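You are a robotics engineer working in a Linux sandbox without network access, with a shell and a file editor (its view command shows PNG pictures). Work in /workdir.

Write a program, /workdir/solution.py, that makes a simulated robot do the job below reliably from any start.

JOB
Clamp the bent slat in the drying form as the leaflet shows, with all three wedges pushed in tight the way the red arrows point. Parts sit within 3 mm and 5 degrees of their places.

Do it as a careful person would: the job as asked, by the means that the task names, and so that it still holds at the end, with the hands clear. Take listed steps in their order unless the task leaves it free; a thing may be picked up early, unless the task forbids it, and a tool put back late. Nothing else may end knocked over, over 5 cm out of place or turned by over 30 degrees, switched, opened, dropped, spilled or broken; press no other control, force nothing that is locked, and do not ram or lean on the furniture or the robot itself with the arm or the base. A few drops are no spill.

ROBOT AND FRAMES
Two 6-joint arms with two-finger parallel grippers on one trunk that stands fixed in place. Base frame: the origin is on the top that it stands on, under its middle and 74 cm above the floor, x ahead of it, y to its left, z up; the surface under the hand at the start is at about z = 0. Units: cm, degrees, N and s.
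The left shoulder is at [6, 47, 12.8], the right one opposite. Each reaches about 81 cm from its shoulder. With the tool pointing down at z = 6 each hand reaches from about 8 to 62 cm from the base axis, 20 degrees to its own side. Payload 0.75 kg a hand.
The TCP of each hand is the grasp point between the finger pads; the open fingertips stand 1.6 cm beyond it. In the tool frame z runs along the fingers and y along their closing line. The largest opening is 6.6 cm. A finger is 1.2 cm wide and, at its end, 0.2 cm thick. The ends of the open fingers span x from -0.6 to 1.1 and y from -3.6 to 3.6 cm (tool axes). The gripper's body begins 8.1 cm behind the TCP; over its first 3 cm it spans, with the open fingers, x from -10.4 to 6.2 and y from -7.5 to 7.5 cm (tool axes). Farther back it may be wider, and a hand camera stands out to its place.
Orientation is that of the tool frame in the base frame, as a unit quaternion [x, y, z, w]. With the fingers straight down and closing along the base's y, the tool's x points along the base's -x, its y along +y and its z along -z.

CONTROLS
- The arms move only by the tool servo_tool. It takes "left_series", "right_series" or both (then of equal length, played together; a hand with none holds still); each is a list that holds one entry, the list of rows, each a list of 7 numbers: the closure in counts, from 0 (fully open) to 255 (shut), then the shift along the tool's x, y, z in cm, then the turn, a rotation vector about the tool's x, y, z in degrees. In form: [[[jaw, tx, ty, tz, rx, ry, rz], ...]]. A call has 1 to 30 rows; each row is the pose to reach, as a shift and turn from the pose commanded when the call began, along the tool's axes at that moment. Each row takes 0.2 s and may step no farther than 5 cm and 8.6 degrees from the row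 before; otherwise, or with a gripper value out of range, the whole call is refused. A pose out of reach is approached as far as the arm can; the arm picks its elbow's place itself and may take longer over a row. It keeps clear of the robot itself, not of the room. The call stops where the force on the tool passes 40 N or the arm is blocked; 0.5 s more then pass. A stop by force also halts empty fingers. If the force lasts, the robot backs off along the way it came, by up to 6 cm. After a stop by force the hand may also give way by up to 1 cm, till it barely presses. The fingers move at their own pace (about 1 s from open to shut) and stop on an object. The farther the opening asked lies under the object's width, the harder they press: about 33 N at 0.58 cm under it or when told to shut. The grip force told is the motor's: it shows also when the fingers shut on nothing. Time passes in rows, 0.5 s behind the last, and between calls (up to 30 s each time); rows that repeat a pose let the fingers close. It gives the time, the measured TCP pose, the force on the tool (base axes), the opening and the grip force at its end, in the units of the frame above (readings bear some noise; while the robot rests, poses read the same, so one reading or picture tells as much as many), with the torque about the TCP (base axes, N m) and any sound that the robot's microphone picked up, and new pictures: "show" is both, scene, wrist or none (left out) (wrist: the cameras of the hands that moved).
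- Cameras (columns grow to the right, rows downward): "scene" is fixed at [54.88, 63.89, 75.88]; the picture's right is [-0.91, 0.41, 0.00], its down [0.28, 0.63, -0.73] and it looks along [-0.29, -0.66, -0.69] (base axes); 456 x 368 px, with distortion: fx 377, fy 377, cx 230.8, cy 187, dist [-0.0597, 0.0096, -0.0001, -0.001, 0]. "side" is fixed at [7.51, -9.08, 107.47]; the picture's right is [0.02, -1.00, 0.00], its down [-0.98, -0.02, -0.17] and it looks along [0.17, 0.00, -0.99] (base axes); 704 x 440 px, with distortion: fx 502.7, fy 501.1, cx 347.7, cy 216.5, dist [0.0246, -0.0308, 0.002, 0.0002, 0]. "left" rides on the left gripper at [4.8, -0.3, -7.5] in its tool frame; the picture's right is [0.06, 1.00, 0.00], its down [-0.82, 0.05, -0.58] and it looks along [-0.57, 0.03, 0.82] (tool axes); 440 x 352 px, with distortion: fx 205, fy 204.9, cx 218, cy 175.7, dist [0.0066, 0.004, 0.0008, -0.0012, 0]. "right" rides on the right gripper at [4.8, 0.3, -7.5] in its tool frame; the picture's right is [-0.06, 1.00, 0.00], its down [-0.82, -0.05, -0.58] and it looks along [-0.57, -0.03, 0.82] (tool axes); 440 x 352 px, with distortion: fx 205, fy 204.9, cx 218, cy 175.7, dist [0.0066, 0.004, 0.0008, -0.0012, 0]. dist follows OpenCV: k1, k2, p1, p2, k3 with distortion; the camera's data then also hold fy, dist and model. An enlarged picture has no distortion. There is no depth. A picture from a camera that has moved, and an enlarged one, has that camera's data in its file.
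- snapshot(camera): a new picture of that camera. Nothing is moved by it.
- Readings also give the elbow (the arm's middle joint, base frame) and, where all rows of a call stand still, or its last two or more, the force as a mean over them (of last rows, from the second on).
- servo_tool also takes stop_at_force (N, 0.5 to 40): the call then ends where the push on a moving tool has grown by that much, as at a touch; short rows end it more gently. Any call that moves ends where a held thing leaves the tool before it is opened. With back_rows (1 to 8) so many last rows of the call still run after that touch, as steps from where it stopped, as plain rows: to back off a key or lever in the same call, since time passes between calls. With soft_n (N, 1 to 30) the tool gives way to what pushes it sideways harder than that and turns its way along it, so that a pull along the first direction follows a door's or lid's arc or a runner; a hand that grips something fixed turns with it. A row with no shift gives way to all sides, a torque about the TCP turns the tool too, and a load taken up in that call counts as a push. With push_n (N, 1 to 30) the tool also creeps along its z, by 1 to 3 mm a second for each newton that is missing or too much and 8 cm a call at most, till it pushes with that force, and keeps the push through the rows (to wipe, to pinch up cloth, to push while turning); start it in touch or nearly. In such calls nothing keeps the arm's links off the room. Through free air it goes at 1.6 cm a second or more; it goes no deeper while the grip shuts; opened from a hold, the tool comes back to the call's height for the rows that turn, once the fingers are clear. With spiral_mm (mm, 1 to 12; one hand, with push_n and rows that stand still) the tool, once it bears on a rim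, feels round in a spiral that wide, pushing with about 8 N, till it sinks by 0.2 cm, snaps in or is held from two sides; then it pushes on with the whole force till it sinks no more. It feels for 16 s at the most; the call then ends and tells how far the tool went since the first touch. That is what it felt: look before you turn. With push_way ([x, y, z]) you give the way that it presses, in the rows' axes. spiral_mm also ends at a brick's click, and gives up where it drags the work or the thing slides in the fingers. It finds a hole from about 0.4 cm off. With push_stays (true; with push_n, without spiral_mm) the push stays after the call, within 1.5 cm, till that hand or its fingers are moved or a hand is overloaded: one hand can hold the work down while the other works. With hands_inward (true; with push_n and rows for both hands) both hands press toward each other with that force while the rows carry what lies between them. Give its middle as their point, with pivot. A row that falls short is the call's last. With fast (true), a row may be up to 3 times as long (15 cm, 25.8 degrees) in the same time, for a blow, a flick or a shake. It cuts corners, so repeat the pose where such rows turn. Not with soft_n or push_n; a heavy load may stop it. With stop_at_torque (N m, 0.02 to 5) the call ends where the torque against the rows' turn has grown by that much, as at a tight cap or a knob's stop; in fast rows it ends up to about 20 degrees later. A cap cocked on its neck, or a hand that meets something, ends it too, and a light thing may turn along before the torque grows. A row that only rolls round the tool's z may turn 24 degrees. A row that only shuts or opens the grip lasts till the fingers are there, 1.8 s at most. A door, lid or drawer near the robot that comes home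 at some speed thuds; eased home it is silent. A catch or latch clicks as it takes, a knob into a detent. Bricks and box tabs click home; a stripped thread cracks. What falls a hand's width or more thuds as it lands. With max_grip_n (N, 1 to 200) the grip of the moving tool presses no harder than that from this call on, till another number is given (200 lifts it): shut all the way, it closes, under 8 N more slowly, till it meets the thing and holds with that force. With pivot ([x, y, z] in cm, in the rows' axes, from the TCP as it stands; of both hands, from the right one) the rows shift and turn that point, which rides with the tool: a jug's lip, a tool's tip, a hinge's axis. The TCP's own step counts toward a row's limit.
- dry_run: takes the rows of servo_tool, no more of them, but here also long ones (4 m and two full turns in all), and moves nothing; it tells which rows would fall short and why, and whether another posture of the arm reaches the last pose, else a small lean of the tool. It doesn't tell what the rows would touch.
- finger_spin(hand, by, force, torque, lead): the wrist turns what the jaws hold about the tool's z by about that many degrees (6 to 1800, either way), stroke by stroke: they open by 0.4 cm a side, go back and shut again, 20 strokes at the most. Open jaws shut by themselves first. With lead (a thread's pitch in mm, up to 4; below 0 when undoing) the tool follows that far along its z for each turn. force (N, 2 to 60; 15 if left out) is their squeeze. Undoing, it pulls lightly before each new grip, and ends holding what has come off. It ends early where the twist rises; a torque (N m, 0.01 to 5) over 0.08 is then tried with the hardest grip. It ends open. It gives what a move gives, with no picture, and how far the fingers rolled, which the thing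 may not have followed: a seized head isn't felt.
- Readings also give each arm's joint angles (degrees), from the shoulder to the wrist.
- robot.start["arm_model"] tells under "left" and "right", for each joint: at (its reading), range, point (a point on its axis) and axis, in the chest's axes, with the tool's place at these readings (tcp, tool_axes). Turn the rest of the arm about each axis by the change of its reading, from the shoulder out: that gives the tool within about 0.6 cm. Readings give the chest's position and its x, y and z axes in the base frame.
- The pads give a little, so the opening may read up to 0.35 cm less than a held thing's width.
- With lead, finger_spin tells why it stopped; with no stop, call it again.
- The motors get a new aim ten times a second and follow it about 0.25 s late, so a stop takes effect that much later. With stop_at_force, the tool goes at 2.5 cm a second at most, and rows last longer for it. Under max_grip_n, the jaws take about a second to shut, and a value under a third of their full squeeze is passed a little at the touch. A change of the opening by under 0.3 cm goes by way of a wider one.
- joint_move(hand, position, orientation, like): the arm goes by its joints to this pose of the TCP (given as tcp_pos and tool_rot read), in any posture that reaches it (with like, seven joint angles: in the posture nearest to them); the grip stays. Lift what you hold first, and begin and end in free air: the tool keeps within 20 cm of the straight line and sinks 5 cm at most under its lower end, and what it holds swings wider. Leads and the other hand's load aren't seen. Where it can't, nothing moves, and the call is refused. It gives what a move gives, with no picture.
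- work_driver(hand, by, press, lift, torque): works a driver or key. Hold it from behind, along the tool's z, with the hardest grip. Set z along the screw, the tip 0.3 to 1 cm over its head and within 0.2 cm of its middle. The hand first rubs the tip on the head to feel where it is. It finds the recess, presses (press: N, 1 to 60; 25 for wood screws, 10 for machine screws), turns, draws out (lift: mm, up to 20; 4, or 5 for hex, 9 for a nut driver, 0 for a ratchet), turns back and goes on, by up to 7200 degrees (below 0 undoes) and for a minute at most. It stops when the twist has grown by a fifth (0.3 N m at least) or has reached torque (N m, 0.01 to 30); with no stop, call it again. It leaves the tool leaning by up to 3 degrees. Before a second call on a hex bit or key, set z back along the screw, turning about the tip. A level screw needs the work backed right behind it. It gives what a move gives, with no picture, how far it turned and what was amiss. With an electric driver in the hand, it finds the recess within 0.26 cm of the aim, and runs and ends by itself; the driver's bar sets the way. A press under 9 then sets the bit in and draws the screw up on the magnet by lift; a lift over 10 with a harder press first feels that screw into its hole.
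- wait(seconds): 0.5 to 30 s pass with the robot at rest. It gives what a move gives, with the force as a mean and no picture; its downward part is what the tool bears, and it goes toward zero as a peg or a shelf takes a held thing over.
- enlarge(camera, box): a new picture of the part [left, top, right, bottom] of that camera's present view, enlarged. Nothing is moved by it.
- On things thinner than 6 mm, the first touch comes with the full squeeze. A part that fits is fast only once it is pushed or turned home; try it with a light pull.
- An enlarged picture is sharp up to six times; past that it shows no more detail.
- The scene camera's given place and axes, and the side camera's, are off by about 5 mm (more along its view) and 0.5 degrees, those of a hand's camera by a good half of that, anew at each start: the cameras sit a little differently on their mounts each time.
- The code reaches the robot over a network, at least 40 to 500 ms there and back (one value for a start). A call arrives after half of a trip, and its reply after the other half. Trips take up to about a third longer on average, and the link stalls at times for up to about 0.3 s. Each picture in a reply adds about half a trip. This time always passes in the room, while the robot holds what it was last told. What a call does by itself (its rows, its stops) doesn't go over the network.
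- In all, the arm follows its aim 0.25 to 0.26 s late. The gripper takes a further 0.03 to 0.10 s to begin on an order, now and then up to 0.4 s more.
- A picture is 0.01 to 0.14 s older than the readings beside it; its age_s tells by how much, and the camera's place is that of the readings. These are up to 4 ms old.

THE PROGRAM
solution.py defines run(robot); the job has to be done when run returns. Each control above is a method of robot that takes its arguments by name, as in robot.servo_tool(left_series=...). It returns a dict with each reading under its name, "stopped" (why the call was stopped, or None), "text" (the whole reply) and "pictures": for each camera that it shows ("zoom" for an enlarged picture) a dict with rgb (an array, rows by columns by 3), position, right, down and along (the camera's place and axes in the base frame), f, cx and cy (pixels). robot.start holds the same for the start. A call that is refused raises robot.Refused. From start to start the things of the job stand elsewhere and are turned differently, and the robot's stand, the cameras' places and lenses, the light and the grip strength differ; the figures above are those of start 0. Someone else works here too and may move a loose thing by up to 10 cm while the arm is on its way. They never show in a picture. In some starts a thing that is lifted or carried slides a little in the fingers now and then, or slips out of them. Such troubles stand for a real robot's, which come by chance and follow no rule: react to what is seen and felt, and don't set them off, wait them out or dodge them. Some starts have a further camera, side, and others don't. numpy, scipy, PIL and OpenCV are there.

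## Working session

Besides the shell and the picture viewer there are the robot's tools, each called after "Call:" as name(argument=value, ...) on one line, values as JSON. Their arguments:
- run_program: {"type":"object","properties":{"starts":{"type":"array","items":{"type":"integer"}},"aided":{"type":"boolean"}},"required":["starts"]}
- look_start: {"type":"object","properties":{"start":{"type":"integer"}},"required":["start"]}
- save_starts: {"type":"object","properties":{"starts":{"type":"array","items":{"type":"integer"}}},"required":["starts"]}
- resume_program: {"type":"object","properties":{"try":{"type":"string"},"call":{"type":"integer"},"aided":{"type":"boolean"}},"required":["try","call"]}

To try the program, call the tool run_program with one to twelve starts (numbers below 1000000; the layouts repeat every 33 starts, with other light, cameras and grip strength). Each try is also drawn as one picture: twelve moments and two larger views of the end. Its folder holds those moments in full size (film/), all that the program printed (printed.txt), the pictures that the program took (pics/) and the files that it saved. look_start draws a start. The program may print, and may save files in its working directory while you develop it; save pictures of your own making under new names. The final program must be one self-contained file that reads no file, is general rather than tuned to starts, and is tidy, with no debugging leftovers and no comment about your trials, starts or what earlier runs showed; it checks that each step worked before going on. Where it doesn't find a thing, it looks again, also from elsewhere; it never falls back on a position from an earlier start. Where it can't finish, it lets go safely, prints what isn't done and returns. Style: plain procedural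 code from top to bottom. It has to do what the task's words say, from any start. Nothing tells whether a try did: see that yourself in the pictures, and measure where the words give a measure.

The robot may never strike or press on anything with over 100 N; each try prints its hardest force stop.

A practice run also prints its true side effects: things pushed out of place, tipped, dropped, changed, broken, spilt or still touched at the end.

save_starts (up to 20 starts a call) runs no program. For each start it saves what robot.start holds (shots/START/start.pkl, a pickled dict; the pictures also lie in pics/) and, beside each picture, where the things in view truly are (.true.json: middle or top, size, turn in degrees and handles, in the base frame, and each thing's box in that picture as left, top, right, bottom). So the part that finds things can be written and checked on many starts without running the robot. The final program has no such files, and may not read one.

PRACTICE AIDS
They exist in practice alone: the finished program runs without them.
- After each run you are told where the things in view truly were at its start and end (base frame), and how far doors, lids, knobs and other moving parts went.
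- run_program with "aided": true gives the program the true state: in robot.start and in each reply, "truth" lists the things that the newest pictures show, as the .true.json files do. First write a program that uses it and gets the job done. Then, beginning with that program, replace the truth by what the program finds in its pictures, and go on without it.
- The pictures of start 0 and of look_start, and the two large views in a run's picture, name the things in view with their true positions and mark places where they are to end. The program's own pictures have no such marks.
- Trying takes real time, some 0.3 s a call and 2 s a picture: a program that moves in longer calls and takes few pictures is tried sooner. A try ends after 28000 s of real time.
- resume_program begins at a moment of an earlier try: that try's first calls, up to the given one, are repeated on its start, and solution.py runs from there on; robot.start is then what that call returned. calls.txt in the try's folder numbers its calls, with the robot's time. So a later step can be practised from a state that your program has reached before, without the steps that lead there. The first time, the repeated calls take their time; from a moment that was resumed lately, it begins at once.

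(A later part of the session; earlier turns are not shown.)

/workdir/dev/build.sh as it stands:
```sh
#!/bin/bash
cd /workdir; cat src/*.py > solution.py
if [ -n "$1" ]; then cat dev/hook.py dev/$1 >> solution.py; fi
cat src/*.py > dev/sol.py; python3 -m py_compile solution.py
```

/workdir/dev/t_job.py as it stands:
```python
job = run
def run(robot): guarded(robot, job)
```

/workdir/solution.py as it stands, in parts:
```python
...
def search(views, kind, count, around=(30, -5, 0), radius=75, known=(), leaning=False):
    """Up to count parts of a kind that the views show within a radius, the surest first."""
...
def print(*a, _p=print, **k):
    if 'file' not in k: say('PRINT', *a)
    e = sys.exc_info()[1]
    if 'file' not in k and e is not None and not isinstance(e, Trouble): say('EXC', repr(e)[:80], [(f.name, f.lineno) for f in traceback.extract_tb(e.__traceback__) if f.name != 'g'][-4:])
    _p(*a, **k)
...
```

```bash
cd /workdir && for r in 041_start2 041_start48 041_start51 040_start35; do echo == $r; grep -B5 -A2 "PRINT trouble" runs/$r/out.txt | grep -v "form v\|  plan\|ERROR" | cut -c1-175 | grep -v "feel right beyond 0 left \[0\.[12]"; done | head -90
```

```text
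== 041_start2
 748.2    lies wedge True v[107] share 1.00 n 90  change [ 0.01 -0.06  0.01 -0.13  0.1   0.56]
 751.5    lies wedge True v[109] share 1.00 n 90  change [-0.01  0.01  0.06 -0.11  0.1  -0.62]
 754.8     feel right beyond 0 left [-0.   -0.05 -0.01] F [0.1, 0.2, 2.3]
 758.0  pick wedge True opening 2.22
 759.4     send right {} moved [0.03 0.03 0.07] F [0.9, -0.6, 1.5] stopped in row 1 (right hand): the held thing left the tool; the commanded pose is now the measured one []
 759.4 PRINT trouble: the right arm was stopped on its way: stopped in row 1 (right hand): the held thing left the tool; the commanded pose is now the measured one
 759.4  let go right [ 0.  0.  0. -0. -0. -0.] F [0.9, -0.6, 1.5]
 775.3   search wedge [110, 111] ['[ 21.91 -57.64   1.99] yaw 93.8 tilt 0.1 t0.83'] cpu 0.8
== 041_start48
 190.2    lies block True v[27] share 1.00 n 96  change [ 0.09  0.03 -0.06 -0.04 -0.    0.32]
 193.6    lies block True v[28] share 0.96 n 100  change [ 0.03  0.05 -0.07 -0.    0.04 -0.04]
 198.6     feel left beyond 0 left [ 0.06 -0.03  0.1 ] F [0.0, 0.4, 2.0]
 201.7  pick block True opening 1.33
 202.8     send left {} moved [ 0.02 -0.18  0.11] F [0.8, -0.6, 1.0] stopped in row 2 (left hand): the held thing left the tool; the commanded pose is now the measured one []
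 202.8 PRINT trouble: the left arm was stopped on its way: stopped in row 2 (left hand): the held thing left the tool; the commanded pose is now the measured one
 202.8  let go left [-0. -0. -0. -0. -0.  0.] F [0.8, -0.6, 1.0]
 220.4   search block [29, 30] ['[29.83 37.48  1.19] yaw -103.4 tilt 0.2 t0.65'] cpu 0.6
== 041_start51
 184.3  PICK block left [43.42 38.27  2.41] yaw -175.3 tilt 14.3 -> [30.6  -0.49  5.  ] yaw -89.6 tilt 14.0
 191.4    lies block True v[27] share 0.96 n 101  change [-0.09  0.21 -0.01  0.05 -0.    0.24]
 194.7    lies block True v[28] share 0.99 n 104  change [-0.02  0.09 -0.06  0.07 -0.05 -0.01]
 199.6     feel left beyond 0 left [ 0.02  0.03 -0.02] F [1.4, 0.5, 2.8]
 202.7 PRINT trouble: the block isn't in the fingers as it should be
 202.7  let go left [-0. -0. -0. -0.  0.  0.] F [-0.7, 0.0, -3.6]
 220.0   search block [29, 30] ['[42.65 37.87  1.45] yaw -86.2 tilt 0.0 t0.67'] cpu 0.9
--
 469.2    lies wedge True v[75] share 1.00 n 90  change [ 0.09 -0.21 -0.01 -0.03 -0.01 -0.46]
 472.6    lies wedge True v[77] share 1.00 n 90  change [ 0.    0.    0.01 -0.04  0.03 -0.01]
 476.9     feel right beyond 0 left [0.06 0.04 0.09] F [0.0, 0.4, 2.8]
 480.1  pick wedge True opening 2.14
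 483.9     send right {} moved [16.21 22.21  5.77] F [2.1, 6.2, -0.3] stopped in row 13 (right hand): the held thing left the tool; the commanded pose is now the measured one 
 483.9 PRINT trouble: the right arm was stopped on its way: stopped in row 13 (right hand): the held thing left the tool; the commanded pose is now the measured one
 483.9  let go right [ 0.  0. -0.  0. -0.  0.] F [2.1, 6.2, -0.3]
 501.0   search wedge [78, 79] ['[ 16.23 -13.68   0.85] yaw -105.3 tilt 89.3 t0.63'] cpu 3.0
--
 937.3    lies wedge True v[139] share 0.97 n 83  change [ 0.02  0.09  0.19  1.    0.15 -0.52]
 940.7    lies wedge True v[141] share 0.89 n 32  change [-0.03  0.    0.01 -0.73 -0.14  0.01]
 946.9     feel right beyond 0 left [0.01 0.07 0.06] F [1.8, -0.2, 1.6]
 950.0  pick wedge True opening 1.84
 954.9     send right {} moved [-7.69 -0.84  4.92] F [3.2, 1.9, 1.2] stopped in row 21 (right hand): the held thing left the tool; the commanded pose is now the measured one [
 954.9 PRINT trouble: the right arm was stopped on its way: stopped in row 21 (right hand): the held thing left the tool; the commanded pose is now the measured one
 954.9  let go right [-0.  0. -0. -0. -0.  0.] F [3.2, 1.9, 1.2]
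 969.5   search wedge [142, 143] ['[ 21.5  -43.9    0.73] yaw 105.2 tilt 88.9 t0.73'] cpu 0.5
--
1148.1  PICK wedge right [ 37.9  -43.1    3.84] yaw 45.0 tilt 42.0 -> [ 39.   -41.31   3.45] yaw 90.0 tilt 48.0
1177.7    lies wedge True v[176] share 0.97 n 83  change [ 0.03  0.07 -0.12  1.78 -0.22  0.57]
1181.2    lies wedge True v[178] share 0.83 n 30 ['0.75', '0.89', '0.41', '0.52', '0.58'] change [ 0.    0.02 -0.   -0.87  0.11 -0.  ]
1188.6     feel right beyond 0 left [0.07 0.09 0.03] F [1.2, 0.4, 2.7]
1192.4  pick wedge True opening 1.54
1199.0 PRINT trouble: the wedge can't be made out in the hand
1208.0    in hand v[182] share 0.92 n 44 change [ -1.05  -0.04   0.99   0.06 -15.47  -1.23] opening 1.54
== 040_start35
 634.6    in hand v[83] share 0.95 n 57 change [-0.04  0.   -0.02  0.28 -3.03 -0.27] opening 2.28
 647.1    in hand v[85] share 0.98 n 56 change [ 0.02 -0.03 -0.01 -0.23 11.41  0.19] opening 2.28
 651.0 PRINT trouble: the dog's pin doesn't go into its hole
 664.7    in hand v[87] share 0.97 n 61 change [ 0.19 -0.16 -0.11 -1.46  8.14 -0.54] opening 2.27
--
 973.5    lies wedge True v[133] share 1.00 n 90  change [-0.11 -0.21  0.12 -0.09  0.03  0.66]
 977.6    lies wedge True v[135] share 1.00 n 90  change [-0.03 -0.03  0.07 -0.08  0.03 -0.58]
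 981.9     feel right beyond 0 left [0.07 0.01 0.16] F [0.5, 0.1, 1.4]
 985.4  pick wedge True opening 2.05
 988.7     send right {} moved [3.79 5.17 5.42] F [3.1, -1.8, 0.8] stopped in row 8 (right hand): the held thing left the tool; the commanded pose is now the measured one []
 988.7 PRINT trouble: the right arm was stopped on its way: stopped in row 8 (right hand): the held thing left the tool; the commanded pose is now the measured one
 988.7  let go right [ 0.  0. -0. -0. -0. -0.] F [3.1, -1.8, 0.8]
1003.9   search wedge [136, 137] ['[ 20.73 -61.68   0.74] yaw 104.7 tilt 89.8 t0.67'] cpu 0.7
--
1327.0  PICK wedge right [ 38.16 -47.16   4.21] yaw 135.0 tilt 50.0 -> [ 39.75 -47.25   3.08] yaw -135.0 tilt 40.0
1360.5    lies wedge True v[181] share 0.88 n 61  change [ 0.16  0.2  -0.35  0.62 -0.24 -0.43]
1364.9    lies wedge True v[183] share 1.00 n 64  change [ 0.02 -0.01  0.01 -0.56 -0.75 -0.27]
1372.5     feel right beyond 0 left [0.07 0.1  0.16] F [0.6, 0.2, 2.7]
1377.8 PRINT trouble: the wedge isn't in the fingers as it should be
1377.8  let go right [ 0. -0.  0. -0. -0. -0.] F [0.9, 0.6, -4.3]
1398.2   search wedge [184, 185] ['[ 40.38 -47.94   1.84] yaw -25.6 tilt 0.1 t0.77'] cpu 0.8
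```

```bash
cd /workdir; rm -rf src_ctx9a; cp -r src src_ctx9a; dev/build.sh && python3 - <<'EOF'
import ast,re,collections
s=open('/workdir/solution.py').read(); t=ast.parse(s)
defs=[]
for n in t.body:
    if isinstance(n,(ast.FunctionDef,ast.ClassDef)): defs.append(n.name)
    elif isinstance(n,ast.Assign):
        for x in n.targets:
            defs+= [y.id for y in ast.walk(x) if isinstance(y,ast.Name) and isinstance(y.ctx,ast.Store)]
    elif isinstance(n,(ast.Import,ast.ImportFrom)): defs+=[a.asname or a.name for a in n.names]
use=collections.Counter(n.id for n in ast.walk(t) if isinstance(n,ast.Name) and isinstance(n.ctx,ast.Load))
print('unused top-level',[d for d in defs if not use[d]], 'dups',[d for d,c in collections.Counter(defs).items() if c>1])
for f in ast.walk(t):
    if isinstance(f,ast.FunctionDef):
        loads={n.id for n in ast.walk(f) if isinstance(n,ast.Name) and isinstance(n.ctx,ast.Load)}
        st={n.id for n in ast.walk(f) if isinstance(n,ast.Name) and isinstance(n.ctx,ast.Store)}|{a.arg for a in f.args.args}
        u=[x for x in st-loads if x!='_']
        if u: print(f.name,'unused',u)
import builtins
allst={n.id for n in ast.walk(t) if isinstance(n,ast.Name) and isinstance(n.ctx,ast.Store)}|{a.arg for n in ast.walk(t) if isinstance(n,ast.arguments) for a in n.args+([n.vararg] if n.vararg else [])}|{n.name for n in ast.walk(t) if isinstance(n,(ast.FunctionDef,ast.ExceptHandler))}
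print('undefined',[u for u in use if u not in allst and u not in defs and not hasattr(builtins,u)])
print(len(s.splitlines()),'lines; max',max(map(len,s.splitlines())))
print([l.strip() for l in s.splitlines() if re.search(r'open\(|pickle|truth|trial run|debug|TODO|start \d|imwrite',l)])
print([l.strip()[:70] for l in s.splitlines() if 'print(' in l])
EOF
sed -n 1,65p src/20_arm.py
```

```text
unused top-level ['run'] dups []
undefined []
2196 lines; max 120
[]
['print("the command stays as estimated:", refusal)', 'print("a look is taken from another place than meant:", trouble)', 'print("a look was left out:", trouble)', 'print("the part is put down by feel:", trouble)', 'print(f"the {hand} arm isn\'t parked:", trouble)', 'print("trouble:", trouble)', 'print("not done:", ", ".join(names))', 'print("the slat is clamped")']


# ---------------------------------------------------------------- the arms and their calibration
# Joints: heading, shoulder, elbow, forearm roll, wrist pitch, tool spin.
# The calibration holds the form's x, y, z and yaw, then for each arm six joint offsets and its camera's mount error.

SHOULDER = {"left": np.array([6, 47, 12.8]), "right": np.array([6, -47, 12.8])}
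UPPER_ARM, FOREARM, HAND_LENGTH, ELBOW_BEND = 30.6, 30.0, 20.0, 11.25
JOINT_LOW, JOINT_HIGH = np.array([-150, -98, 31, -110, 18, -166]), np.array([150, 67, 168, 110, 121, 166])
OFFSETS = {"left": slice(4, 10), "right": slice(16, 22)}
MOUNT = {"left": slice(10, 16), "right": slice(22, 28)}
CALIBRATION_SPREAD = np.array([20, 20, 0.15, 30] + 2 * [1.0, 0.5, 0.5, 2.5, 2.5, 2.5, 0.2, 0.2, 0.4, 0.25, 0.25, 0.25])
OTHER = {"left": "right", "right": "left"}
FULL_OPENING = 6.6
FINGERTIP = np.array([0.37, 0, 1.53])
CAMERA = np.array([4.8, 0, -7.5])

WORLD = {}


def elbow_of(hand, joints):
    return SHOULDER[hand] + rot_z(joints[0]) @ rot_y(joints[1] + ELBOW_BEND)[:, 2] * UPPER_ARM


def forward(hand, joints):
    forearm = rot_z(joints[0]) @ rot_y(joints[1] + joints[2])
    axes = forearm @ rot_z(joints[3]) @ rot_y(joints[4]) @ rot_z(joints[5])
    return pose(axes, elbow_of(hand, joints) + forearm[:, 2] * FOREARM + axes[:, 2] * HAND_LENGTH)


def inverse(hand, tool):
    """Joint angles for a tool pose; out of reach, the elbow comes out straight."""
    wrist = tool[:3, 3] - HAND_LENGTH * tool[:3, 2] - SHOULDER[hand]
    out, far = np.hypot(*wrist[:2]), norm(wrist)
    cosine = (UPPER_ARM ** 2 + far ** 2 - FOREARM ** 2) / (2 * UPPER_ARM * far)
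    upper = np.arctan2(out, wrist[2]) - np.arccos(min(1, cosine))
    fore = np.degrees(np.arctan2(out - UPPER_ARM * np.sin(upper), wrist[2] - UPPER_ARM * np.cos(upper)))
    upper, heading = np.degrees(upper) - ELBOW_BEND, bearing(wrist)
    rest = (rot_z(heading) @ rot_y(fore)).T @ tool[:3, :3]
    pitch = np.degrees(np.arccos(np.clip(rest[2, 2], -1, 1)))
    return np.array([heading, upper, fore - upper, bearing(rest[:, 2]), pitch, bearing([-rest[2, 0], rest[2, 1]])])


def joint_margin(hand, tool):
    """Degrees left to the nearest joint limit; below zero where the pose is out of reach."""
    joints = inverse(hand, tool) - WORLD["calibration"][OFFSETS[hand]]
    return min((joints - JOINT_LOW).min(), (JOINT_HIGH - joints).min())


def correction(hand, joints, calibration):
    """Turns a pose as read at these joint angles into the true one."""
    return forward(hand, joints + calibration[OFFSETS[hand]]) @ inv(forward(hand, joints))


def read_pose(hand, reply):
    return pose(Rotation.from_quat(reply[hand + "_tool_rot"]).as_matrix(), reply[hand + "_tcp_pos"])


def tool_pose(hand):
    read = read_pose(hand, WORLD["reply"])
    return correction(hand, inverse(hand, read), WORLD["calibration"]) @ read


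def opening(hand):
    return WORLD["reply"][hand + "_grip_width"]
```

Call:
run_program(starts=[20,21,22])

```text
start 20: the program ran to its end; ended at 1125 s after 679 calls; force stops 0; side effects: none; picture: runs/042_start20/film.png
truly, at the start (base frame, cm): bent slat middle [24.1, 18.9, 2.6], turned -171.0 degrees; curved clamping block middle [40.3, 33.4, 1.5], turned -6.0 degrees; bench dog middle [14.3, 8.3, 1.2], turned -110.0 degrees; wedge middle [31.6, -42.4, 2.1], turned -29.0 degrees; bench dog middle [19.8, 4.8, 1.2], turned 96.0 degrees; wedge middle [17.8, -8.6, 2.1], turned 89.0 degrees; bench dog middle [30.5, -22.3, 3.3], turned -38.0 degrees; wedge middle [55.0, -35.8, 2.1], turned 138.0 degrees; dog stand middle [35.0, -25.0, 1.3], turned -90.0 degrees; leaflet middle [56.4, -3.7, 13.3], turned -93.0 degrees
truly, at the end (base frame, cm): bent slat middle [36.5, -1.5, 5.4], turned -90.0 degrees; curved clamping block middle [35.0, -1.5, 4.3], turned -90.0 degrees; bench dog middle [29.3, -1.2, 4.6], turned 79.0 degrees; wedge middle [31.4, -1.3, 4.9], turned -95.0 degrees; bench dog middle [31.0, -12.5, 4.6], turned -78.0 degrees; wedge middle [33.1, 9.2, 4.9], turned -114.0 degrees; bench dog middle [31.1, 9.9, 4.6], turned 98.0 degrees; wedge middle [33.0, -11.9, 4.9], turned -78.0 degrees; dog stand middle [35.0, -25.1, 1.3], turned -90.0 degrees; wide splat middle [31.2, 64.7, 1.0], turned -1.0 degrees; narrow slat middle [22.5, 64.7, 1.0], turned 2.0 degrees; narrow slat middle [39.7, 64.7, 1.0], turned -3.0 degrees; peg stand middle [47.0, 66.5, 0.9], turned -90.0 degrees
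the slat is clamped

start 21: the program ran to its end; ended at 999 s after 584 calls; force stops 0; side effects: none; picture: runs/042_start21/film.png
truly, at the start (base frame, cm): bent slat middle [23.4, 26.3, 2.6], turned -165.0 degrees; curved clamping block middle [34.9, 37.0, 1.5], turned -179.0 degrees; bench dog middle [39.4, -14.4, 3.8], turned -161.0 degrees; wedge middle [32.3, -44.1, 2.1], turned 55.0 degrees; bench dog middle [8.8, -8.0, 3.8], turned -73.0 degrees; wedge middle [3.3, -19.4, 2.1], turned 109.0 degrees; bench dog middle [18.4, -40.9, 3.8], turned 117.0 degrees; wedge middle [37.8, -33.6, 2.1], turned 113.0 degrees; leaflet middle [52.7, -1.5, 13.3], turned -90.0 degrees; dog stand middle [25.0, -25.0, 1.3], turned -90.0 degrees
truly, at the end (base frame, cm): bent slat middle [26.5, -1.6, 5.4], turned -90.0 degrees; curved clamping block middle [25.0, -1.6, 4.3], turned -90.0 degrees; bench dog middle [21.1, 9.9, 4.6], turned -168.0 degrees; wedge middle [21.4, -1.4, 4.9], turned -96.0 degrees; bench dog middle [21.0, -12.4, 4.6], turned 91.0 degrees; wedge middle [23.0, -11.9, 4.9], turned -78.0 degrees; bench dog middle [19.3, -1.3, 4.6], turned -56.0 degrees; wedge middle [23.1, 9.2, 4.9], turned -114.0 degrees; dog stand middle [25.0, -25.0, 1.3], turned -90.0 degrees; narrow slat middle [29.7, 64.7, 1.0], turned -3.0 degrees; wide splat middle [21.2, 64.7, 1.0], turned -1.0 degrees; peg stand middle [37.0, 66.5, 0.9], turned -90.0 degrees; narrow slat middle [12.5, 64.7, 1.0], turned 2.0 degrees
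the slat is clamped

start 22: the program ran to its end; ended at 1104 s after 590 calls; force stops 0; side effects: none; picture: runs/042_start22/film.png
truly, at the start (base frame, cm): bent slat middle [48.7, 5.8, 2.6], turned -93.0 degrees; curved clamping block middle [43.4, 31.5, 1.5], turned -9.0 degrees; bench dog middle [43.4, -32.3, 3.8], turned -90.0 degrees; wedge middle [11.4, -14.7, 2.1], turned 140.0 degrees; bench dog middle [33.4, -37.4, 3.8], turned 53.0 degrees; wedge middle [55.5, -36.3, 2.1], turned 162.0 degrees; bench dog middle [15.5, -22.0, 3.8], turned -1.0 degrees; wedge middle [18.4, -40.7, 2.1], turned 93.0 degrees; round peg middle [47.0, 64.0, 2.3], turned -90.0 degrees; dog stand middle [35.0, -25.0, 1.3], turned -90.0 degrees; narrow slat middle [39.7, 64.7, 1.0], turned -3.0 degrees; wide splat middle [31.2, 64.7, 1.0], turned -1.0 degrees; peg stand middle [47.0, 66.5, 0.9], turned -90.0 degrees; round peg middle [47.0, 69.0, 2.3], turned -90.0 degrees; narrow slat middle [22.5, 64.7, 1.0], turned 2.0 degrees
truly, at the end (base frame, cm): bent slat middle [36.5, -1.4, 5.4], turned -90.0 degrees; curved clamping block middle [35.0, -1.6, 4.3], turned -90.0 degrees; bench dog middle [29.3, -1.3, 4.6], turned 178.0 degrees; wedge middle [31.4, -1.4, 4.9], turned -95.0 degrees; bench dog middle [31.0, -12.4, 4.6], turned -34.0 degrees; wedge middle [33.1, 9.3, 4.9], turned -113.0 degrees; bench dog middle [31.1, 10.0, 4.6], turned 104.0 degrees; wedge middle [33.0, -11.8, 4.9], turned -78.0 degrees; dog stand middle [35.0, -25.0, 1.3], turned -90.0 degrees; wide splat middle [31.2, 64.7, 1.0], turned -1.0 degrees; narrow slat middle [22.5, 64.7, 1.0], turned 2.0 degrees; narrow slat middle [39.7, 64.7, 1.0], turned -3.0 degrees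; round peg middle [47.0, 64.0, 2.3], turned -90.0 degrees; peg stand middle [47.0, 66.5, 0.9], turned -90.0 degrees; round peg middle [47.0, 69.0, 2.3], turned -90.0 degrees
the slat is clamped
```

View /workdir/runs/042_start20/film.png

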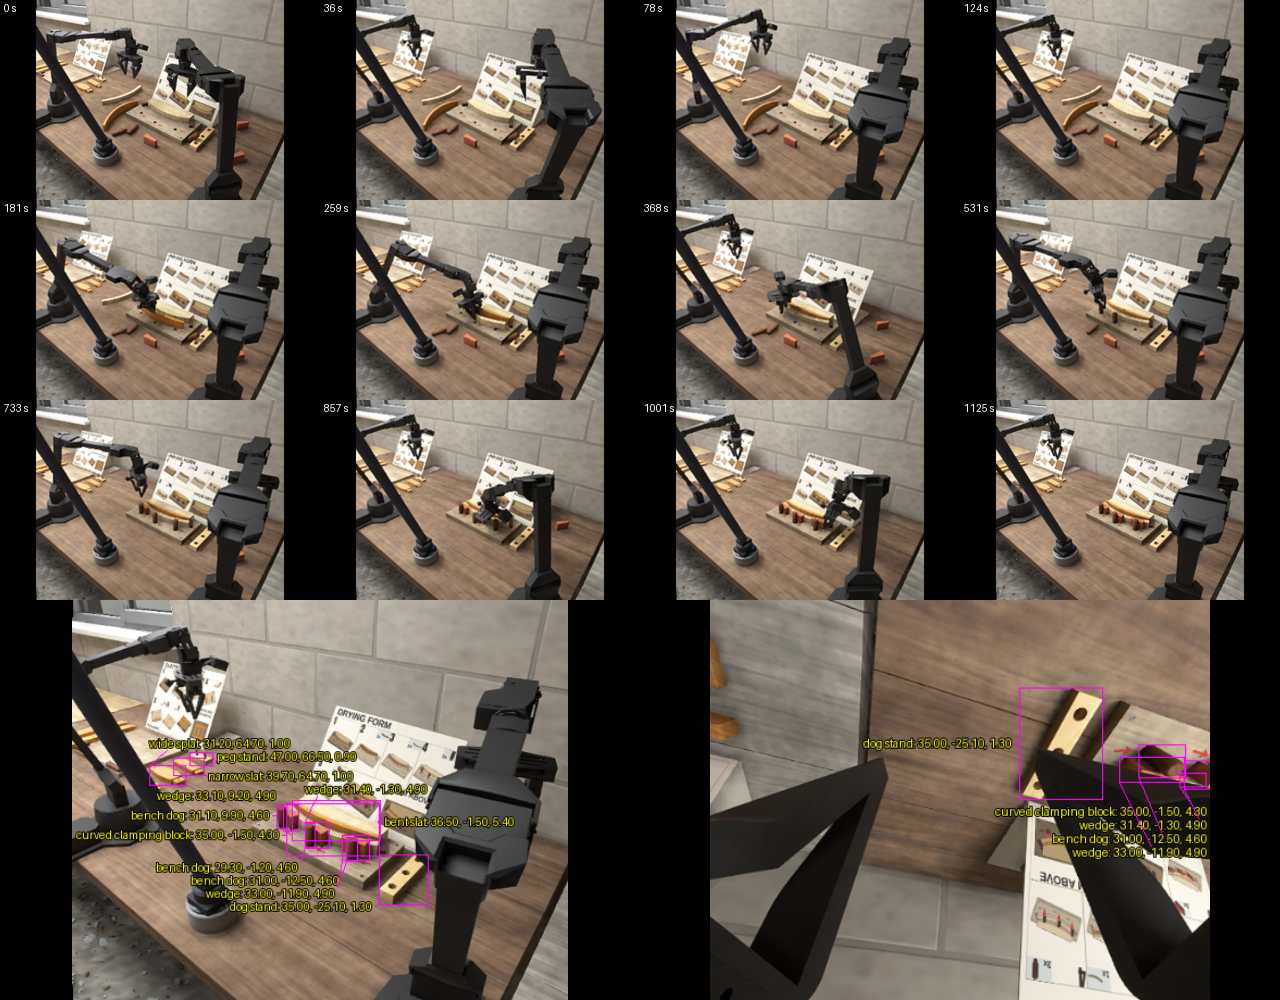

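```bash
cd /workdir; cp solution.py solution_final_a.py; ls runs/042_start20/film; ls runs/042_start20/pics | tail -5
```

```text
00_0s.png
01_36s.png
02_78s.png
03_124s.png
04_181s.png
05_259s.png
06_368s.png
07_531s.png
08_733s.png
09_857s.png
10_1001s.png
11_1125s.png
727_zoom.png
730_right.json
730_right.png
731_zoom.json
731_zoom.png
```

Call:
run_program(starts=[23,24,25,26,27,28,29,30,31,32])

```text
start 23: the program ran to its end; ended at 1023 s after 607 calls; force stops 0; side effects: none; picture: runs/043_start23/film.png
truly, at the start (base frame, cm): bent slat middle [33.0, 15.2, 2.6], turned -176.0 degrees; curved clamping block middle [26.0, 33.3, 1.5], turned 28.0 degrees; bench dog middle [47.2, -29.4, 3.8], turned -149.0 degrees; wedge middle [35.4, -52.2, 2.1], turned -85.0 degrees; bench dog middle [20.8, -4.6, 3.8], turned -140.0 degrees; wedge middle [7.8, -29.4, 2.1], turned 156.0 degrees; bench dog middle [43.1, -43.9, 3.8], turned 44.0 degrees; wedge middle [12.3, -21.7, 2.1], turned -72.0 degrees; dog stand middle [35.0, -35.0, 1.3], turned -90.0 degrees; leaflet middle [61.2, -10.0, 13.3], turned -90.0 degrees
truly, at the end (base frame, cm): bent slat middle [36.5, -11.6, 5.4], turned -90.0 degrees; curved clamping block middle [35.0, -11.5, 4.3], turned -90.0 degrees; bench dog middle [29.3, -11.2, 4.6], turned 124.0 degrees; wedge middle [33.1, -0.8, 4.9], turned -114.0 degrees; bench dog middle [31.0, -22.4, 4.6], turned 154.0 degrees; wedge middle [33.0, -21.9, 4.9], turned -78.0 degrees; bench dog middle [31.1, 0.0, 4.6], turned -16.0 degrees; wedge middle [31.4, -11.3, 4.9], turned -96.0 degrees; dog stand middle [35.0, -35.0, 1.3], turned -90.0 degrees; wide splat middle [31.2, 54.7, 1.0], turned -1.0 degrees;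 narrow slat middle [22.5, 54.7, 1.0], turned 2.0 degrees; narrow slat middle [39.7, 54.7, 1.0], turned -3.0 degrees; round peg middle [47.0, 54.0, 2.3], turned -90.0 degrees; peg stand middle [47.0, 56.5, 0.9], turned -90.0 degrees; round peg middle [47.0, 59.0, 2.3], turned -90.0 degrees
the slat is clamped

start 24: the program ran to its end; ended at 822 s after 587 calls; force stops 0; side effects: none; picture: runs/043_start24/film.png
truly, at the start (base frame, cm): bent slat middle [33.9, 21.5, 2.6], turned -178.0 degrees; curved clamping block middle [36.9, 42.3, 1.5], turned -171.0 degrees; bench dog middle [41.4, -21.0, 3.8], turned -153.0 degrees; wedge middle [30.8, -40.7, 2.1], turned 12.0 degrees; bench dog middle [18.8, -11.0, 3.8], turned -155.0 degrees; wedge middle [23.1, -36.3, 2.1], turned -106.0 degrees; bench dog middle [38.4, -42.7, 3.8], turned -88.0 degrees; wedge middle [16.8, -22.2, 2.1], turned -46.0 degrees; leaflet middle [61.2, 2.7, 13.3], turned -89.0 degrees; dog stand middle [35.0, -25.0, 1.3], turned -90.0 degrees
truly, at the end (base frame, cm): bent slat middle [36.5, -1.3, 5.4], turned -90.0 degrees; curved clamping block middle [35.0, -1.4, 4.3], turned -90.0 degrees; bench dog middle [31.0, -12.5, 4.6], turned -108.0 degrees; wedge middle [33.0, -11.9, 4.9], turned -78.0 degrees; bench dog middle [31.1, 9.9, 4.6], turned -78.0 degrees; wedge middle [31.4, -1.3, 4.9], turned -96.0 degrees; bench dog middle [29.3, -1.2, 4.6], turned -119.0 degrees; wedge middle [33.1, 9.2, 4.9], turned -114.0 degrees; dog stand middle [35.0, -25.0, 1.3], turned -90.0 degrees; wide splat middle [31.2, 64.7, 1.0], turned -1.0 degrees; narrow slat middle [22.5, 64.7, 1.0], turned 2.0 degrees; narrow slat middle [39.7, 64.7, 1.0], turned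 -3.0 degrees; peg stand middle [47.0, 66.5, 0.9], turned -90.0 degrees
the slat is clamped

start 25: the program ran to its end; ended at 1054 s after 695 calls; force stops 0; side effects: none; picture: runs/043_start25/film.png
truly, at the start (base frame, cm): bent slat middle [29.7, 23.6, 2.6], turned -1.0 degrees; curved clamping block middle [37.6, 41.8, 1.5], turned -8.0 degrees; bench dog middle [30.5, -29.7, 3.8], turned 87.0 degrees; wedge middle [13.3, -12.8, 2.1], turned 177.0 degrees; bench dog middle [13.9, -27.8, 3.8], turned 135.0 degrees; wedge middle [35.2, -35.9, 2.1], turned 73.0 degrees; bench dog middle [47.9, -0.6, 3.8], turned 173.0 degrees; wedge middle [56.1, -27.4, 2.1], turned -145.0 degrees; dog stand middle [35.0, -25.0, 1.3], turned -90.0 degrees; leaflet middle [62.5, 8.5, 13.3], turned -90.0 degrees
truly, at the end (base frame, cm): bent slat middle [36.5, -1.5, 5.4], turned -90.0 degrees; curved clamping block middle [35.0, -1.3, 4.3], turned -90.0 degrees; bench dog middle [31.1, 10.0, 4.6], turned 13.0 degrees; wedge middle [31.4, -1.3, 4.9], turned -96.0 degrees; bench dog middle [29.3, -1.2, 4.6], turned -175.0 degrees; wedge middle [33.1, 9.3, 4.9], turned -114.0 degrees; bench dog middle [31.0, -12.5, 4.6], turned 132.0 degrees; wedge middle [33.0, -11.9, 4.9], turned -78.0 degrees; dog stand middle [35.0, -25.0, 1.3], turned -90.0 degrees; wide splat middle [31.2, 64.7, 1.0], turned -1.0 degrees; narrow slat middle [22.5, 64.7, 1.0], turned 2.0 degrees; narrow slat middle [39.7, 64.7, 1.0], turned -3.0 degrees; peg stand middle [47.0, 66.5, 0.9], turned -90.0 degrees
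the slat is clamped

start 26: the program ran to its end; ended at 948 s after 635 calls; force stops 0; side effects: none; picture: runs/043_start26/film.png
truly, at the start (base frame, cm): bent slat middle [35.3, 16.6, 2.6], turned -180.0 degrees; curved clamping block middle [44.5, 29.0, 1.5], turned -175.0 degrees; bench dog middle [22.0, -23.5, 3.8], turned 50.0 degrees; wedge middle [45.3, -38.6, 2.1], turned -164.0 degrees; bench dog middle [47.2, -30.4, 3.8], turned 24.0 degrees; wedge middle [13.0, -33.8, 2.1], turned 41.0 degrees; bench dog middle [22.8, -45.8, 3.8], turned -166.0 degrees; wedge middle [19.3, -11.3, 2.1], turned -5.0 degrees; round peg middle [47.0, 59.0, 2.3], turned -90.0 degrees; dog stand middle [35.0, -30.0, 1.3], turned -90.0 degrees; narrow slat middle [39.7, 59.7, 1.0], turned -3.0 degrees; wide splat middle [31.2, 59.7, 1.0], turned -1.0 degrees; peg stand middle [47.0, 61.5, 0.9], turned -90.0 degrees; round peg middle [47.0, 64.0, 2.3], turned -90.0 degrees; narrow slat middle [22.5, 59.7, 1.0], turned 2.0 degrees; leaflet middle [62.1, -14.2, 13.3], turned -92.0 degrees
truly, at the end (base frame, cm): bent slat middle [36.5, -6.5, 5.4], turned -90.0 degrees; curved clamping block middle [35.0, -6.5, 4.3], turned -90.0 degrees; bench dog middle [31.0, -17.4, 4.6], turned -131.0 degrees; wedge middle [33.1, 4.2, 4.9], turned -114.0 degrees; bench dog middle [29.3, -6.2, 4.6], turned -55.0 degrees; wedge middle [33.0, -16.8, 4.9], turned -78.0 degrees; bench dog middle [31.1, 4.9, 4.6], turned 11.0 degrees; wedge middle [31.4, -6.3, 4.9], turned -95.0 degrees; dog stand middle [35.0, -30.0, 1.3], turned -90.0 degrees; wide splat middle [31.2, 59.7, 1.0], turned -1.0 degrees; narrow slat middle [22.5, 59.7, 1.0], turned 2.0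 degrees; narrow slat middle [39.7, 59.7, 1.0], turned -3.0 degrees; round peg middle [47.0, 59.0, 2.3], turned -90.0 degrees; peg stand middle [47.0, 61.5, 0.9], turned -90.0 degrees; round peg middle [47.0, 64.0, 2.3], turned -90.0 degrees
the slat is clamped

start 27: the program ran to its end; ended at 1007 s after 634 calls; force stops 0; side effects: none; picture: runs/043_start27/film.png
truly, at the start (base frame, cm): bent slat middle [19.4, 23.4, 2.6], turned 172.0 degrees; curved clamping block middle [34.8, 36.5, 1.5], turned 19.0 degrees; bench dog middle [4.6, -26.4, 1.2], turned -101.0 degrees; wedge middle [51.7, -31.4, 2.1], turned 174.0 degrees; bench dog middle [37.2, -28.3, 3.8], turned 2.0 degrees; wedge middle [-0.9, -30.0, 2.1], turned 35.0 degrees; bench dog middle [34.2, -23.1, 3.8], turned -159.0 degrees; wedge middle [6.8, -17.6, 2.1], turned 82.0 degrees; round peg middle [37.0, 64.0, 2.3], turned -90.0 degrees; narrow slat middle [29.7, 64.7, 1.0], turned -3.0 degrees; wide splat middle [21.2, 64.7, 1.0], turned -1.0 degrees; peg stand middle [37.0, 66.5, 0.9], turned -90.0 degrees; round peg middle [37.0, 69.0, 2.3], turned -90.0 degrees; dog stand middle [18.4, -27.7, 1.3], turned -101.0 degrees
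truly, at the end (base frame, cm): bent slat middle [26.5, -1.7, 5.4], turned -90.0 degrees; curved clamping block middle [25.0, -1.5, 4.3], turned -90.0 degrees; bench dog middle [21.0, -12.4, 4.6], turned 99.0 degrees; wedge middle [51.7, -31.4, 2.1], turned 174.0 degrees; bench dog middle [19.3, -1.2, 4.6], turned -103.0 degrees; wedge middle [23.1, 9.2, 4.9], turned -114.0 degrees; bench dog middle [21.1, 10.0, 4.6], turned 114.0 degrees; wedge middle [21.4, -1.3, 4.9], turned -96.0 degrees; dog stand middle [18.4, -27.7, 1.3], turned -101.0 degrees; round peg middle [37.0, 64.0, 2.3], turned -90.0 degrees; narrow slat middle [29.7, 64.7, 1.0], turned -3.0 degrees; wide splat middle [21.2, 64.7, 1.0], turned -1.0 degrees; peg stand middle [37.0, 66.5, 0.9], turned -90.0 degrees; round peg middle [37.0, 69.0, 2.3], turned -90.0 degrees
trouble: there is no way to grip the wedge and bring it to its place
trouble: there is no way to grip the wedge and bring it to its place
trouble: there is no way to grip the wedge and bring it to its place
trouble: there is no way to grip the wedge and bring it to its place
not done: wedge 3

start 28: the program ran to its end; ended at 1009 s after 650 calls; force stops 0; side effects: none; picture: runs/043_start28/film.png
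truly, at the start (base frame, cm): bent slat middle [31.2, 21.7, 2.6], turned -174.0 degrees; curved clamping block middle [47.7, 32.1, 1.5], turned 179.0 degrees; bench dog middle [24.1, -17.8, 3.8], turned 33.0 degrees; wedge middle [30.1, -34.4, 2.1], turned 87.0 degrees; bench dog middle [49.7, -24.2, 3.8], turned 70.0 degrees; wedge middle [46.6, -11.7, 2.1], turned -117.0 degrees; bench dog middle [47.0, 5.1, 3.8], turned -41.0 degrees; wedge middle [46.6, -32.9, 2.1], turned 175.0 degrees; dog stand middle [35.0, -25.0, 1.3], turned -90.0 degrees; leaflet middle [61.6, 2.3, 13.3], turned -90.0 degrees
truly, at the end (base frame, cm): bent slat middle [36.5, -1.7, 5.4], turned -90.0 degrees; curved clamping block middle [35.0, -1.5, 4.3], turned -90.0 degrees; bench dog middle [29.3, -1.2, 4.6], turned -34.0 degrees; wedge middle [33.1, 9.2, 4.9], turned -114.0 degrees; bench dog middle [30.9, -12.4, 4.6], turned 12.0 degrees; wedge middle [33.0, -11.8, 4.9], turned -78.0 degrees; bench dog middle [31.1, 10.0, 4.6], turned 5.0 degrees; wedge middle [31.4, -1.3, 4.9], turned -96.0 degrees; dog stand middle [35.0, -25.0, 1.3], turned -90.0 degrees; wide splat middle [31.2, 64.7, 1.0], turned -1.0 degrees; narrow slat middle [22.5, 64.7, 1.0], turned 2.0 degrees; narrow slat middle [39.7, 64.7, 1.0], turned -3.0 degrees; round peg middle [47.0, 64.0, 2.3], turned -90.0 degrees; peg stand middle [47.0, 66.5, 0.9], turned -90.0 degrees; round peg middle [47.0, 69.0, 2.3], turned -90.0 degrees
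trouble: the slat isn't seen at its place
the slat is clamped

start 29: the program ran to its end; ended at 964 s after 666 calls; force stops 0; side effects: none; picture: runs/043_start29/film.png
truly, at the start (base frame, cm): bent slat middle [30.0, 21.6, 2.6], turned -179.0 degrees; curved clamping block middle [34.2, 40.8, 1.5], turned 39.0 degrees; bench dog middle [45.8, -12.5, 3.8], turned 66.0 degrees; wedge middle [23.7, -45.9, 2.1], turned -23.0 degrees; bench dog middle [20.7, -2.6, 3.8], turned -102.0 degrees; wedge middle [52.9, -35.8, 2.1], turned -23.0 degrees; bench dog middle [16.7, -21.6, 3.8], turned 101.0 degrees; wedge middle [11.2, -2.1, 2.1], turned -6.0 degrees; dog stand middle [35.0, -25.0, 1.3], turned -90.0 degrees; leaflet middle [61.9, -0.7, 13.3], turned -89.0 degrees
truly, at the end (base frame, cm): bent slat middle [36.5, -1.3, 5.4], turned -90.0 degrees; curved clamping block middle [35.0, -1.6, 4.3], turned -90.0 degrees; bench dog middle [30.9, -12.4, 4.6], turned 59.0 degrees; wedge middle [33.0, -11.9, 4.9], turned -78.0 degrees; bench dog middle [31.1, 9.9, 4.6], turned -29.0 degrees; wedge middle [31.4, -1.3, 4.9], turned -96.0 degrees; bench dog middle [29.3, -1.2, 4.6], turned 178.0 degrees; wedge middle [33.1, 9.2, 4.9], turned -114.0 degrees; dog stand middle [35.0, -25.0, 1.3], turned -90.0 degrees; wide splat middle [31.2, 64.7, 1.0], turned -1.0 degrees; narrow slat middle [22.5, 64.7, 1.0], turned 2.0 degrees; narrow slat middle [39.7, 64.7, 1.0], turned -3.0 degrees; peg stand middle [47.0, 66.5, 0.9], turned -90.0 degrees
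trouble: the wedge isn't in the fingers as it should be
the slat is clamped

start 30: the program ran to its end; ended at 998 s after 641 calls; force stops 0; side effects: none; picture: runs/043_start30/film.png
truly, at the start (base frame, cm): bent slat middle [31.3, 23.5, 2.6], turned -168.0 degrees; curved clamping block middle [36.7, 41.1, 1.5], turned 29.0 degrees; bench dog middle [48.9, 4.5, 1.2], turned 88.0 degrees; wedge middle [16.2, -35.4, 2.1], turned 7.0 degrees; bench dog middle [17.8, -17.6, 3.8], turned -123.0 degrees; wedge middle [47.1, -11.3, 2.1], turned -68.0 degrees; bench dog middle [36.1, -22.3, 3.4], turned 57.0 degrees; wedge middle [46.9, -44.1, 2.1], turned 66.0 degrees; dog stand middle [35.0, -25.0, 1.3], turned -90.0 degrees; leaflet middle [62.6, -10.9, 13.3], turned -90.0 degrees
truly, at the end (base frame, cm): bent slat middle [36.5, -1.3, 5.4], turned -90.0 degrees; curved clamping block middle [35.0, -1.6, 4.3], turned -90.0 degrees; bench dog middle [30.9, -12.4, 4.6], turned 14.0 degrees; wedge middle [31.4, -1.3, 4.9], turned -96.0 degrees; bench dog middle [29.3, -1.2, 4.6], turned -2.0 degrees; wedge middle [33.0, -11.8, 4.9], turned -78.0 degrees; bench dog middle [31.1, 9.9, 4.6], turned -146.0 degrees; wedge middle [33.1, 9.2, 4.9], turned -113.0 degrees; dog stand middle [35.0, -25.0, 1.3], turned -90.0 degrees; wide splat middle [31.2, 64.7, 1.0], turned -1.0 degrees; narrow slat middle [22.5, 64.7, 1.0], turned 2.0 degrees; narrow slat middle [39.7, 64.7, 1.0], turned -3.0 degrees; round peg middle [47.0, 64.0, 2.3], turned -90.0 degrees; peg stand middle [47.0, 66.5, 0.9], turned -90.0 degrees; round peg middle [47.0, 69.0, 2.3], turned -90.0 degrees
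the slat is clamped

start 31: the program ran to its end; ended at 950 s after 588 calls; force stops 0; side effects: none; picture: runs/043_start31/film.png
truly, at the start (base frame, cm): bent slat middle [34.9, 20.8, 2.6], turned -174.0 degrees; curved clamping block middle [28.2, 37.6, 1.5], turned -151.0 degrees; bench dog middle [37.6, -47.7, 3.8], turned -147.0 degrees; wedge middle [25.9, -34.9, 2.1], turned -129.0 degrees; bench dog middle [21.1, -7.0, 3.8], turned -103.0 degrees; wedge middle [47.6, -12.7, 2.1], turned -17.0 degrees; bench dog middle [44.2, -33.9, 3.8], turned -26.0 degrees; wedge middle [34.4, -35.1, 2.1], turned 105.0 degrees; dog stand middle [35.0, -25.0, 1.3], turned -90.0 degrees; round peg middle [47.0, 64.0, 2.3], turned -90.0 degrees; narrow slat middle [39.7, 64.7, 1.0], turned -3.0 degrees; wide splat middle [31.2, 64.7, 1.0], turned -1.0 degrees; peg stand middle [47.0, 66.5, 0.9], turned -90.0 degrees; round peg middle [47.0, 69.0, 2.3], turned -90.0 degrees; narrow slat middle [22.5, 64.7, 1.0], turned 2.0 degrees
truly, at the end (base frame, cm): bent slat middle [36.5, -1.3, 5.4], turned -90.0 degrees; curved clamping block middle [35.0, -1.5, 4.3], turned -90.0 degrees; bench dog middle [31.0, -12.5, 4.6], turned 139.0 degrees; wedge middle [31.4, -1.3, 4.9], turned -96.0 degrees; bench dog middle [31.1, 9.9, 4.6], turned -33.0 degrees; wedge middle [33.0, -11.9, 4.9], turned -78.0 degrees; bench dog middle [29.3, -1.2, 4.6], turned -109.0 degrees; wedge middle [33.1, 9.2, 4.9], turned -114.0 degrees; dog stand middle [35.0, -25.0, 1.3], turned -90.0 degrees; wide splat middle [31.2, 64.7, 1.0], turned -1.0 degrees; narrow slat middle [22.5, 64.7, 1.0], turned 2.0 degrees; narrow slat middle [39.7, 64.7, 1.0], turned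 -3.0 degrees; round peg middle [47.0, 64.0, 2.3], turned -90.0 degrees; peg stand middle [47.0, 66.5, 0.9], turned -90.0 degrees
the slat is clamped

start 32: the program ran to its end; ended at 913 s after 568 calls; force stops 0; side effects: none; picture: runs/043_start32/film.png
truly, at the start (base frame, cm): bent slat middle [32.0, 22.9, 2.6], turned -168.0 degrees; curved clamping block middle [44.5, 39.2, 1.5], turned -1.0 degrees; bench dog middle [31.9, -32.0, 3.8], turned 120.0 degrees; wedge middle [58.8, -30.5, 2.1], turned 49.0 degrees; bench dog middle [12.5, -6.3, 3.8], turned -148.0 degrees; wedge middle [26.5, -39.4, 2.1], turned 123.0 degrees; bench dog middle [12.3, -14.4, 3.8], turned 163.0 degrees; wedge middle [36.5, -37.2, 2.1], turned 4.0 degrees; leaflet middle [62.4, -0.4, 13.3], turned -90.0 degrees; dog stand middle [35.0, -25.0, 1.3], turned -90.0 degrees
truly, at the end (base frame, cm): bent slat middle [36.5, -1.3, 5.4], turned -90.0 degrees; curved clamping block middle [35.0, -1.4, 4.3], turned -90.0 degrees; bench dog middle [29.3, -1.2, 4.6], turned 53.0 degrees; wedge middle [33.0, -11.8, 4.9], turned -78.0 degrees; bench dog middle [31.1, 9.9, 4.6], turned -57.0 degrees; wedge middle [33.1, 9.2, 4.9], turned -114.0 degrees; bench dog middle [31.0, -12.4, 4.6], turned -131.0 degrees; wedge middle [31.4, -1.3, 4.9], turned -96.0 degrees; dog stand middle [35.0, -25.0, 1.3], turned -90.0 degrees; wide splat middle [31.2, 64.7, 1.0], turned -1.0 degrees; narrow slat middle [22.5, 64.7, 1.0], turned 2.0 degrees; narrow slat middle [39.7, 64.7, 1.0], turned -3.0 degrees; peg stand middle [47.0, 66.5, 0.9], turned -90.0 degrees; round peg middle [47.0, 69.0, 2.3], turned -90.0 degrees
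the slat is clamped
```

View /workdir/runs/043_start27/film.png

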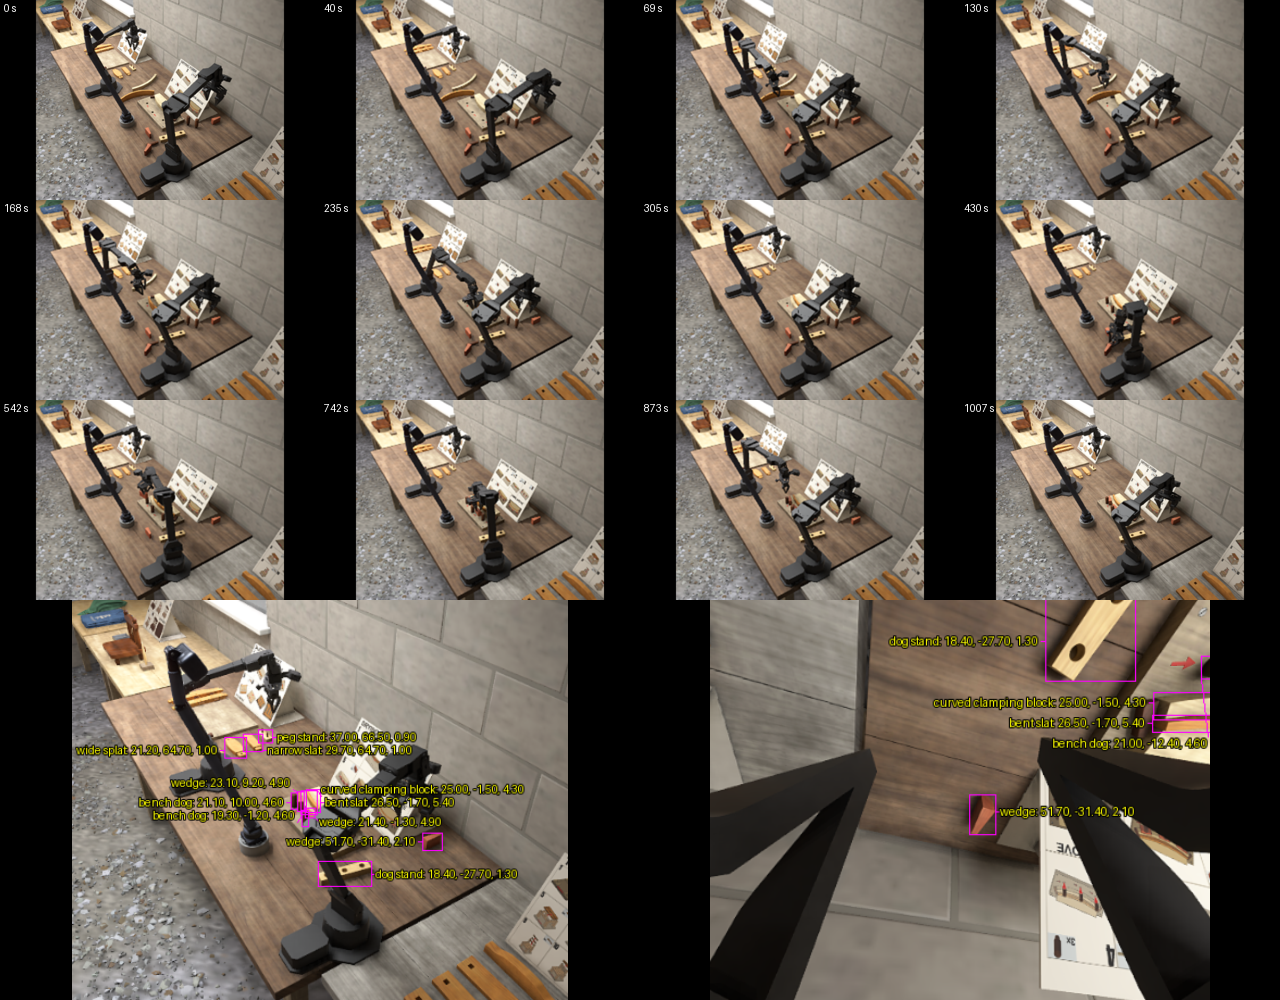

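```bash
cd /workdir; dev/build.sh t_job.py
```

```text
(no output)
```

Call:
run_program(starts=[27], aided=true)

```text
start 27: the program ran to its end; ended at 970 s after 615 calls; force stops 0; side effects: none; picture: runs/044_start27/film.png
truly, at the start (base frame, cm): bent slat middle [19.4, 23.4, 2.6], turned 172.0 degrees; curved clamping block middle [34.8, 36.5, 1.5], turned 19.0 degrees; bench dog middle [4.6, -26.4, 1.2], turned -101.0 degrees; wedge middle [51.7, -31.4, 2.1], turned 174.0 degrees; bench dog middle [37.2, -28.3, 3.8], turned 2.0 degrees; wedge middle [-0.9, -30.0, 2.1], turned 35.0 degrees; bench dog middle [34.2, -23.1, 3.8], turned -159.0 degrees; wedge middle [6.8, -17.6, 2.1], turned 82.0 degrees; round peg middle [37.0, 64.0, 2.3], turned -90.0 degrees; narrow slat middle [29.7, 64.7, 1.0], turned -3.0 degrees; wide splat middle [21.2, 64.7, 1.0], turned -1.0 degrees; peg stand middle [37.0, 66.5, 0.9], turned -90.0 degrees; round peg middle [37.0, 69.0, 2.3], turned -90.0 degrees; dog stand middle [18.4, -27.7, 1.3], turned -101.0 degrees
truly, at the end (base frame, cm): bent slat middle [26.5, -1.7, 5.4], turned -90.0 degrees; curved clamping block middle [25.0, -1.3, 4.3], turned -90.0 degrees; bench dog middle [21.0, -12.5, 4.6], turned 101.0 degrees; wedge middle [51.7, -31.4, 2.1], turned 174.0 degrees; bench dog middle [19.3, -1.2, 4.6], turned -122.0 degrees; wedge middle [23.1, 9.2, 4.9], turned -114.0 degrees; bench dog middle [21.1, 10.0, 4.6], turned 124.0 degrees; wedge middle [21.4, -1.3, 4.9], turned -96.0 degrees; dog stand middle [18.4, -27.7, 1.3], turned -101.0 degrees; round peg middle [37.0, 64.0, 2.3], turned -90.0 degrees; narrow slat middle [29.7, 64.7, 1.0], turned -3.0 degrees; wide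 splat middle [21.2, 64.7, 1.0], turned -1.0 degrees; peg stand middle [37.0, 66.5, 0.9], turned -90.0 degrees; round peg middle [37.0, 69.0, 2.3], turned -90.0 degrees
trouble: there is no way to grip the wedge and bring it to its place
trouble: there is no way to grip the wedge and bring it to its place
trouble: there is no way to grip the wedge and bring it to its place
trouble: there is no way to grip the wedge and bring it to its place
not done: wedge 3
```

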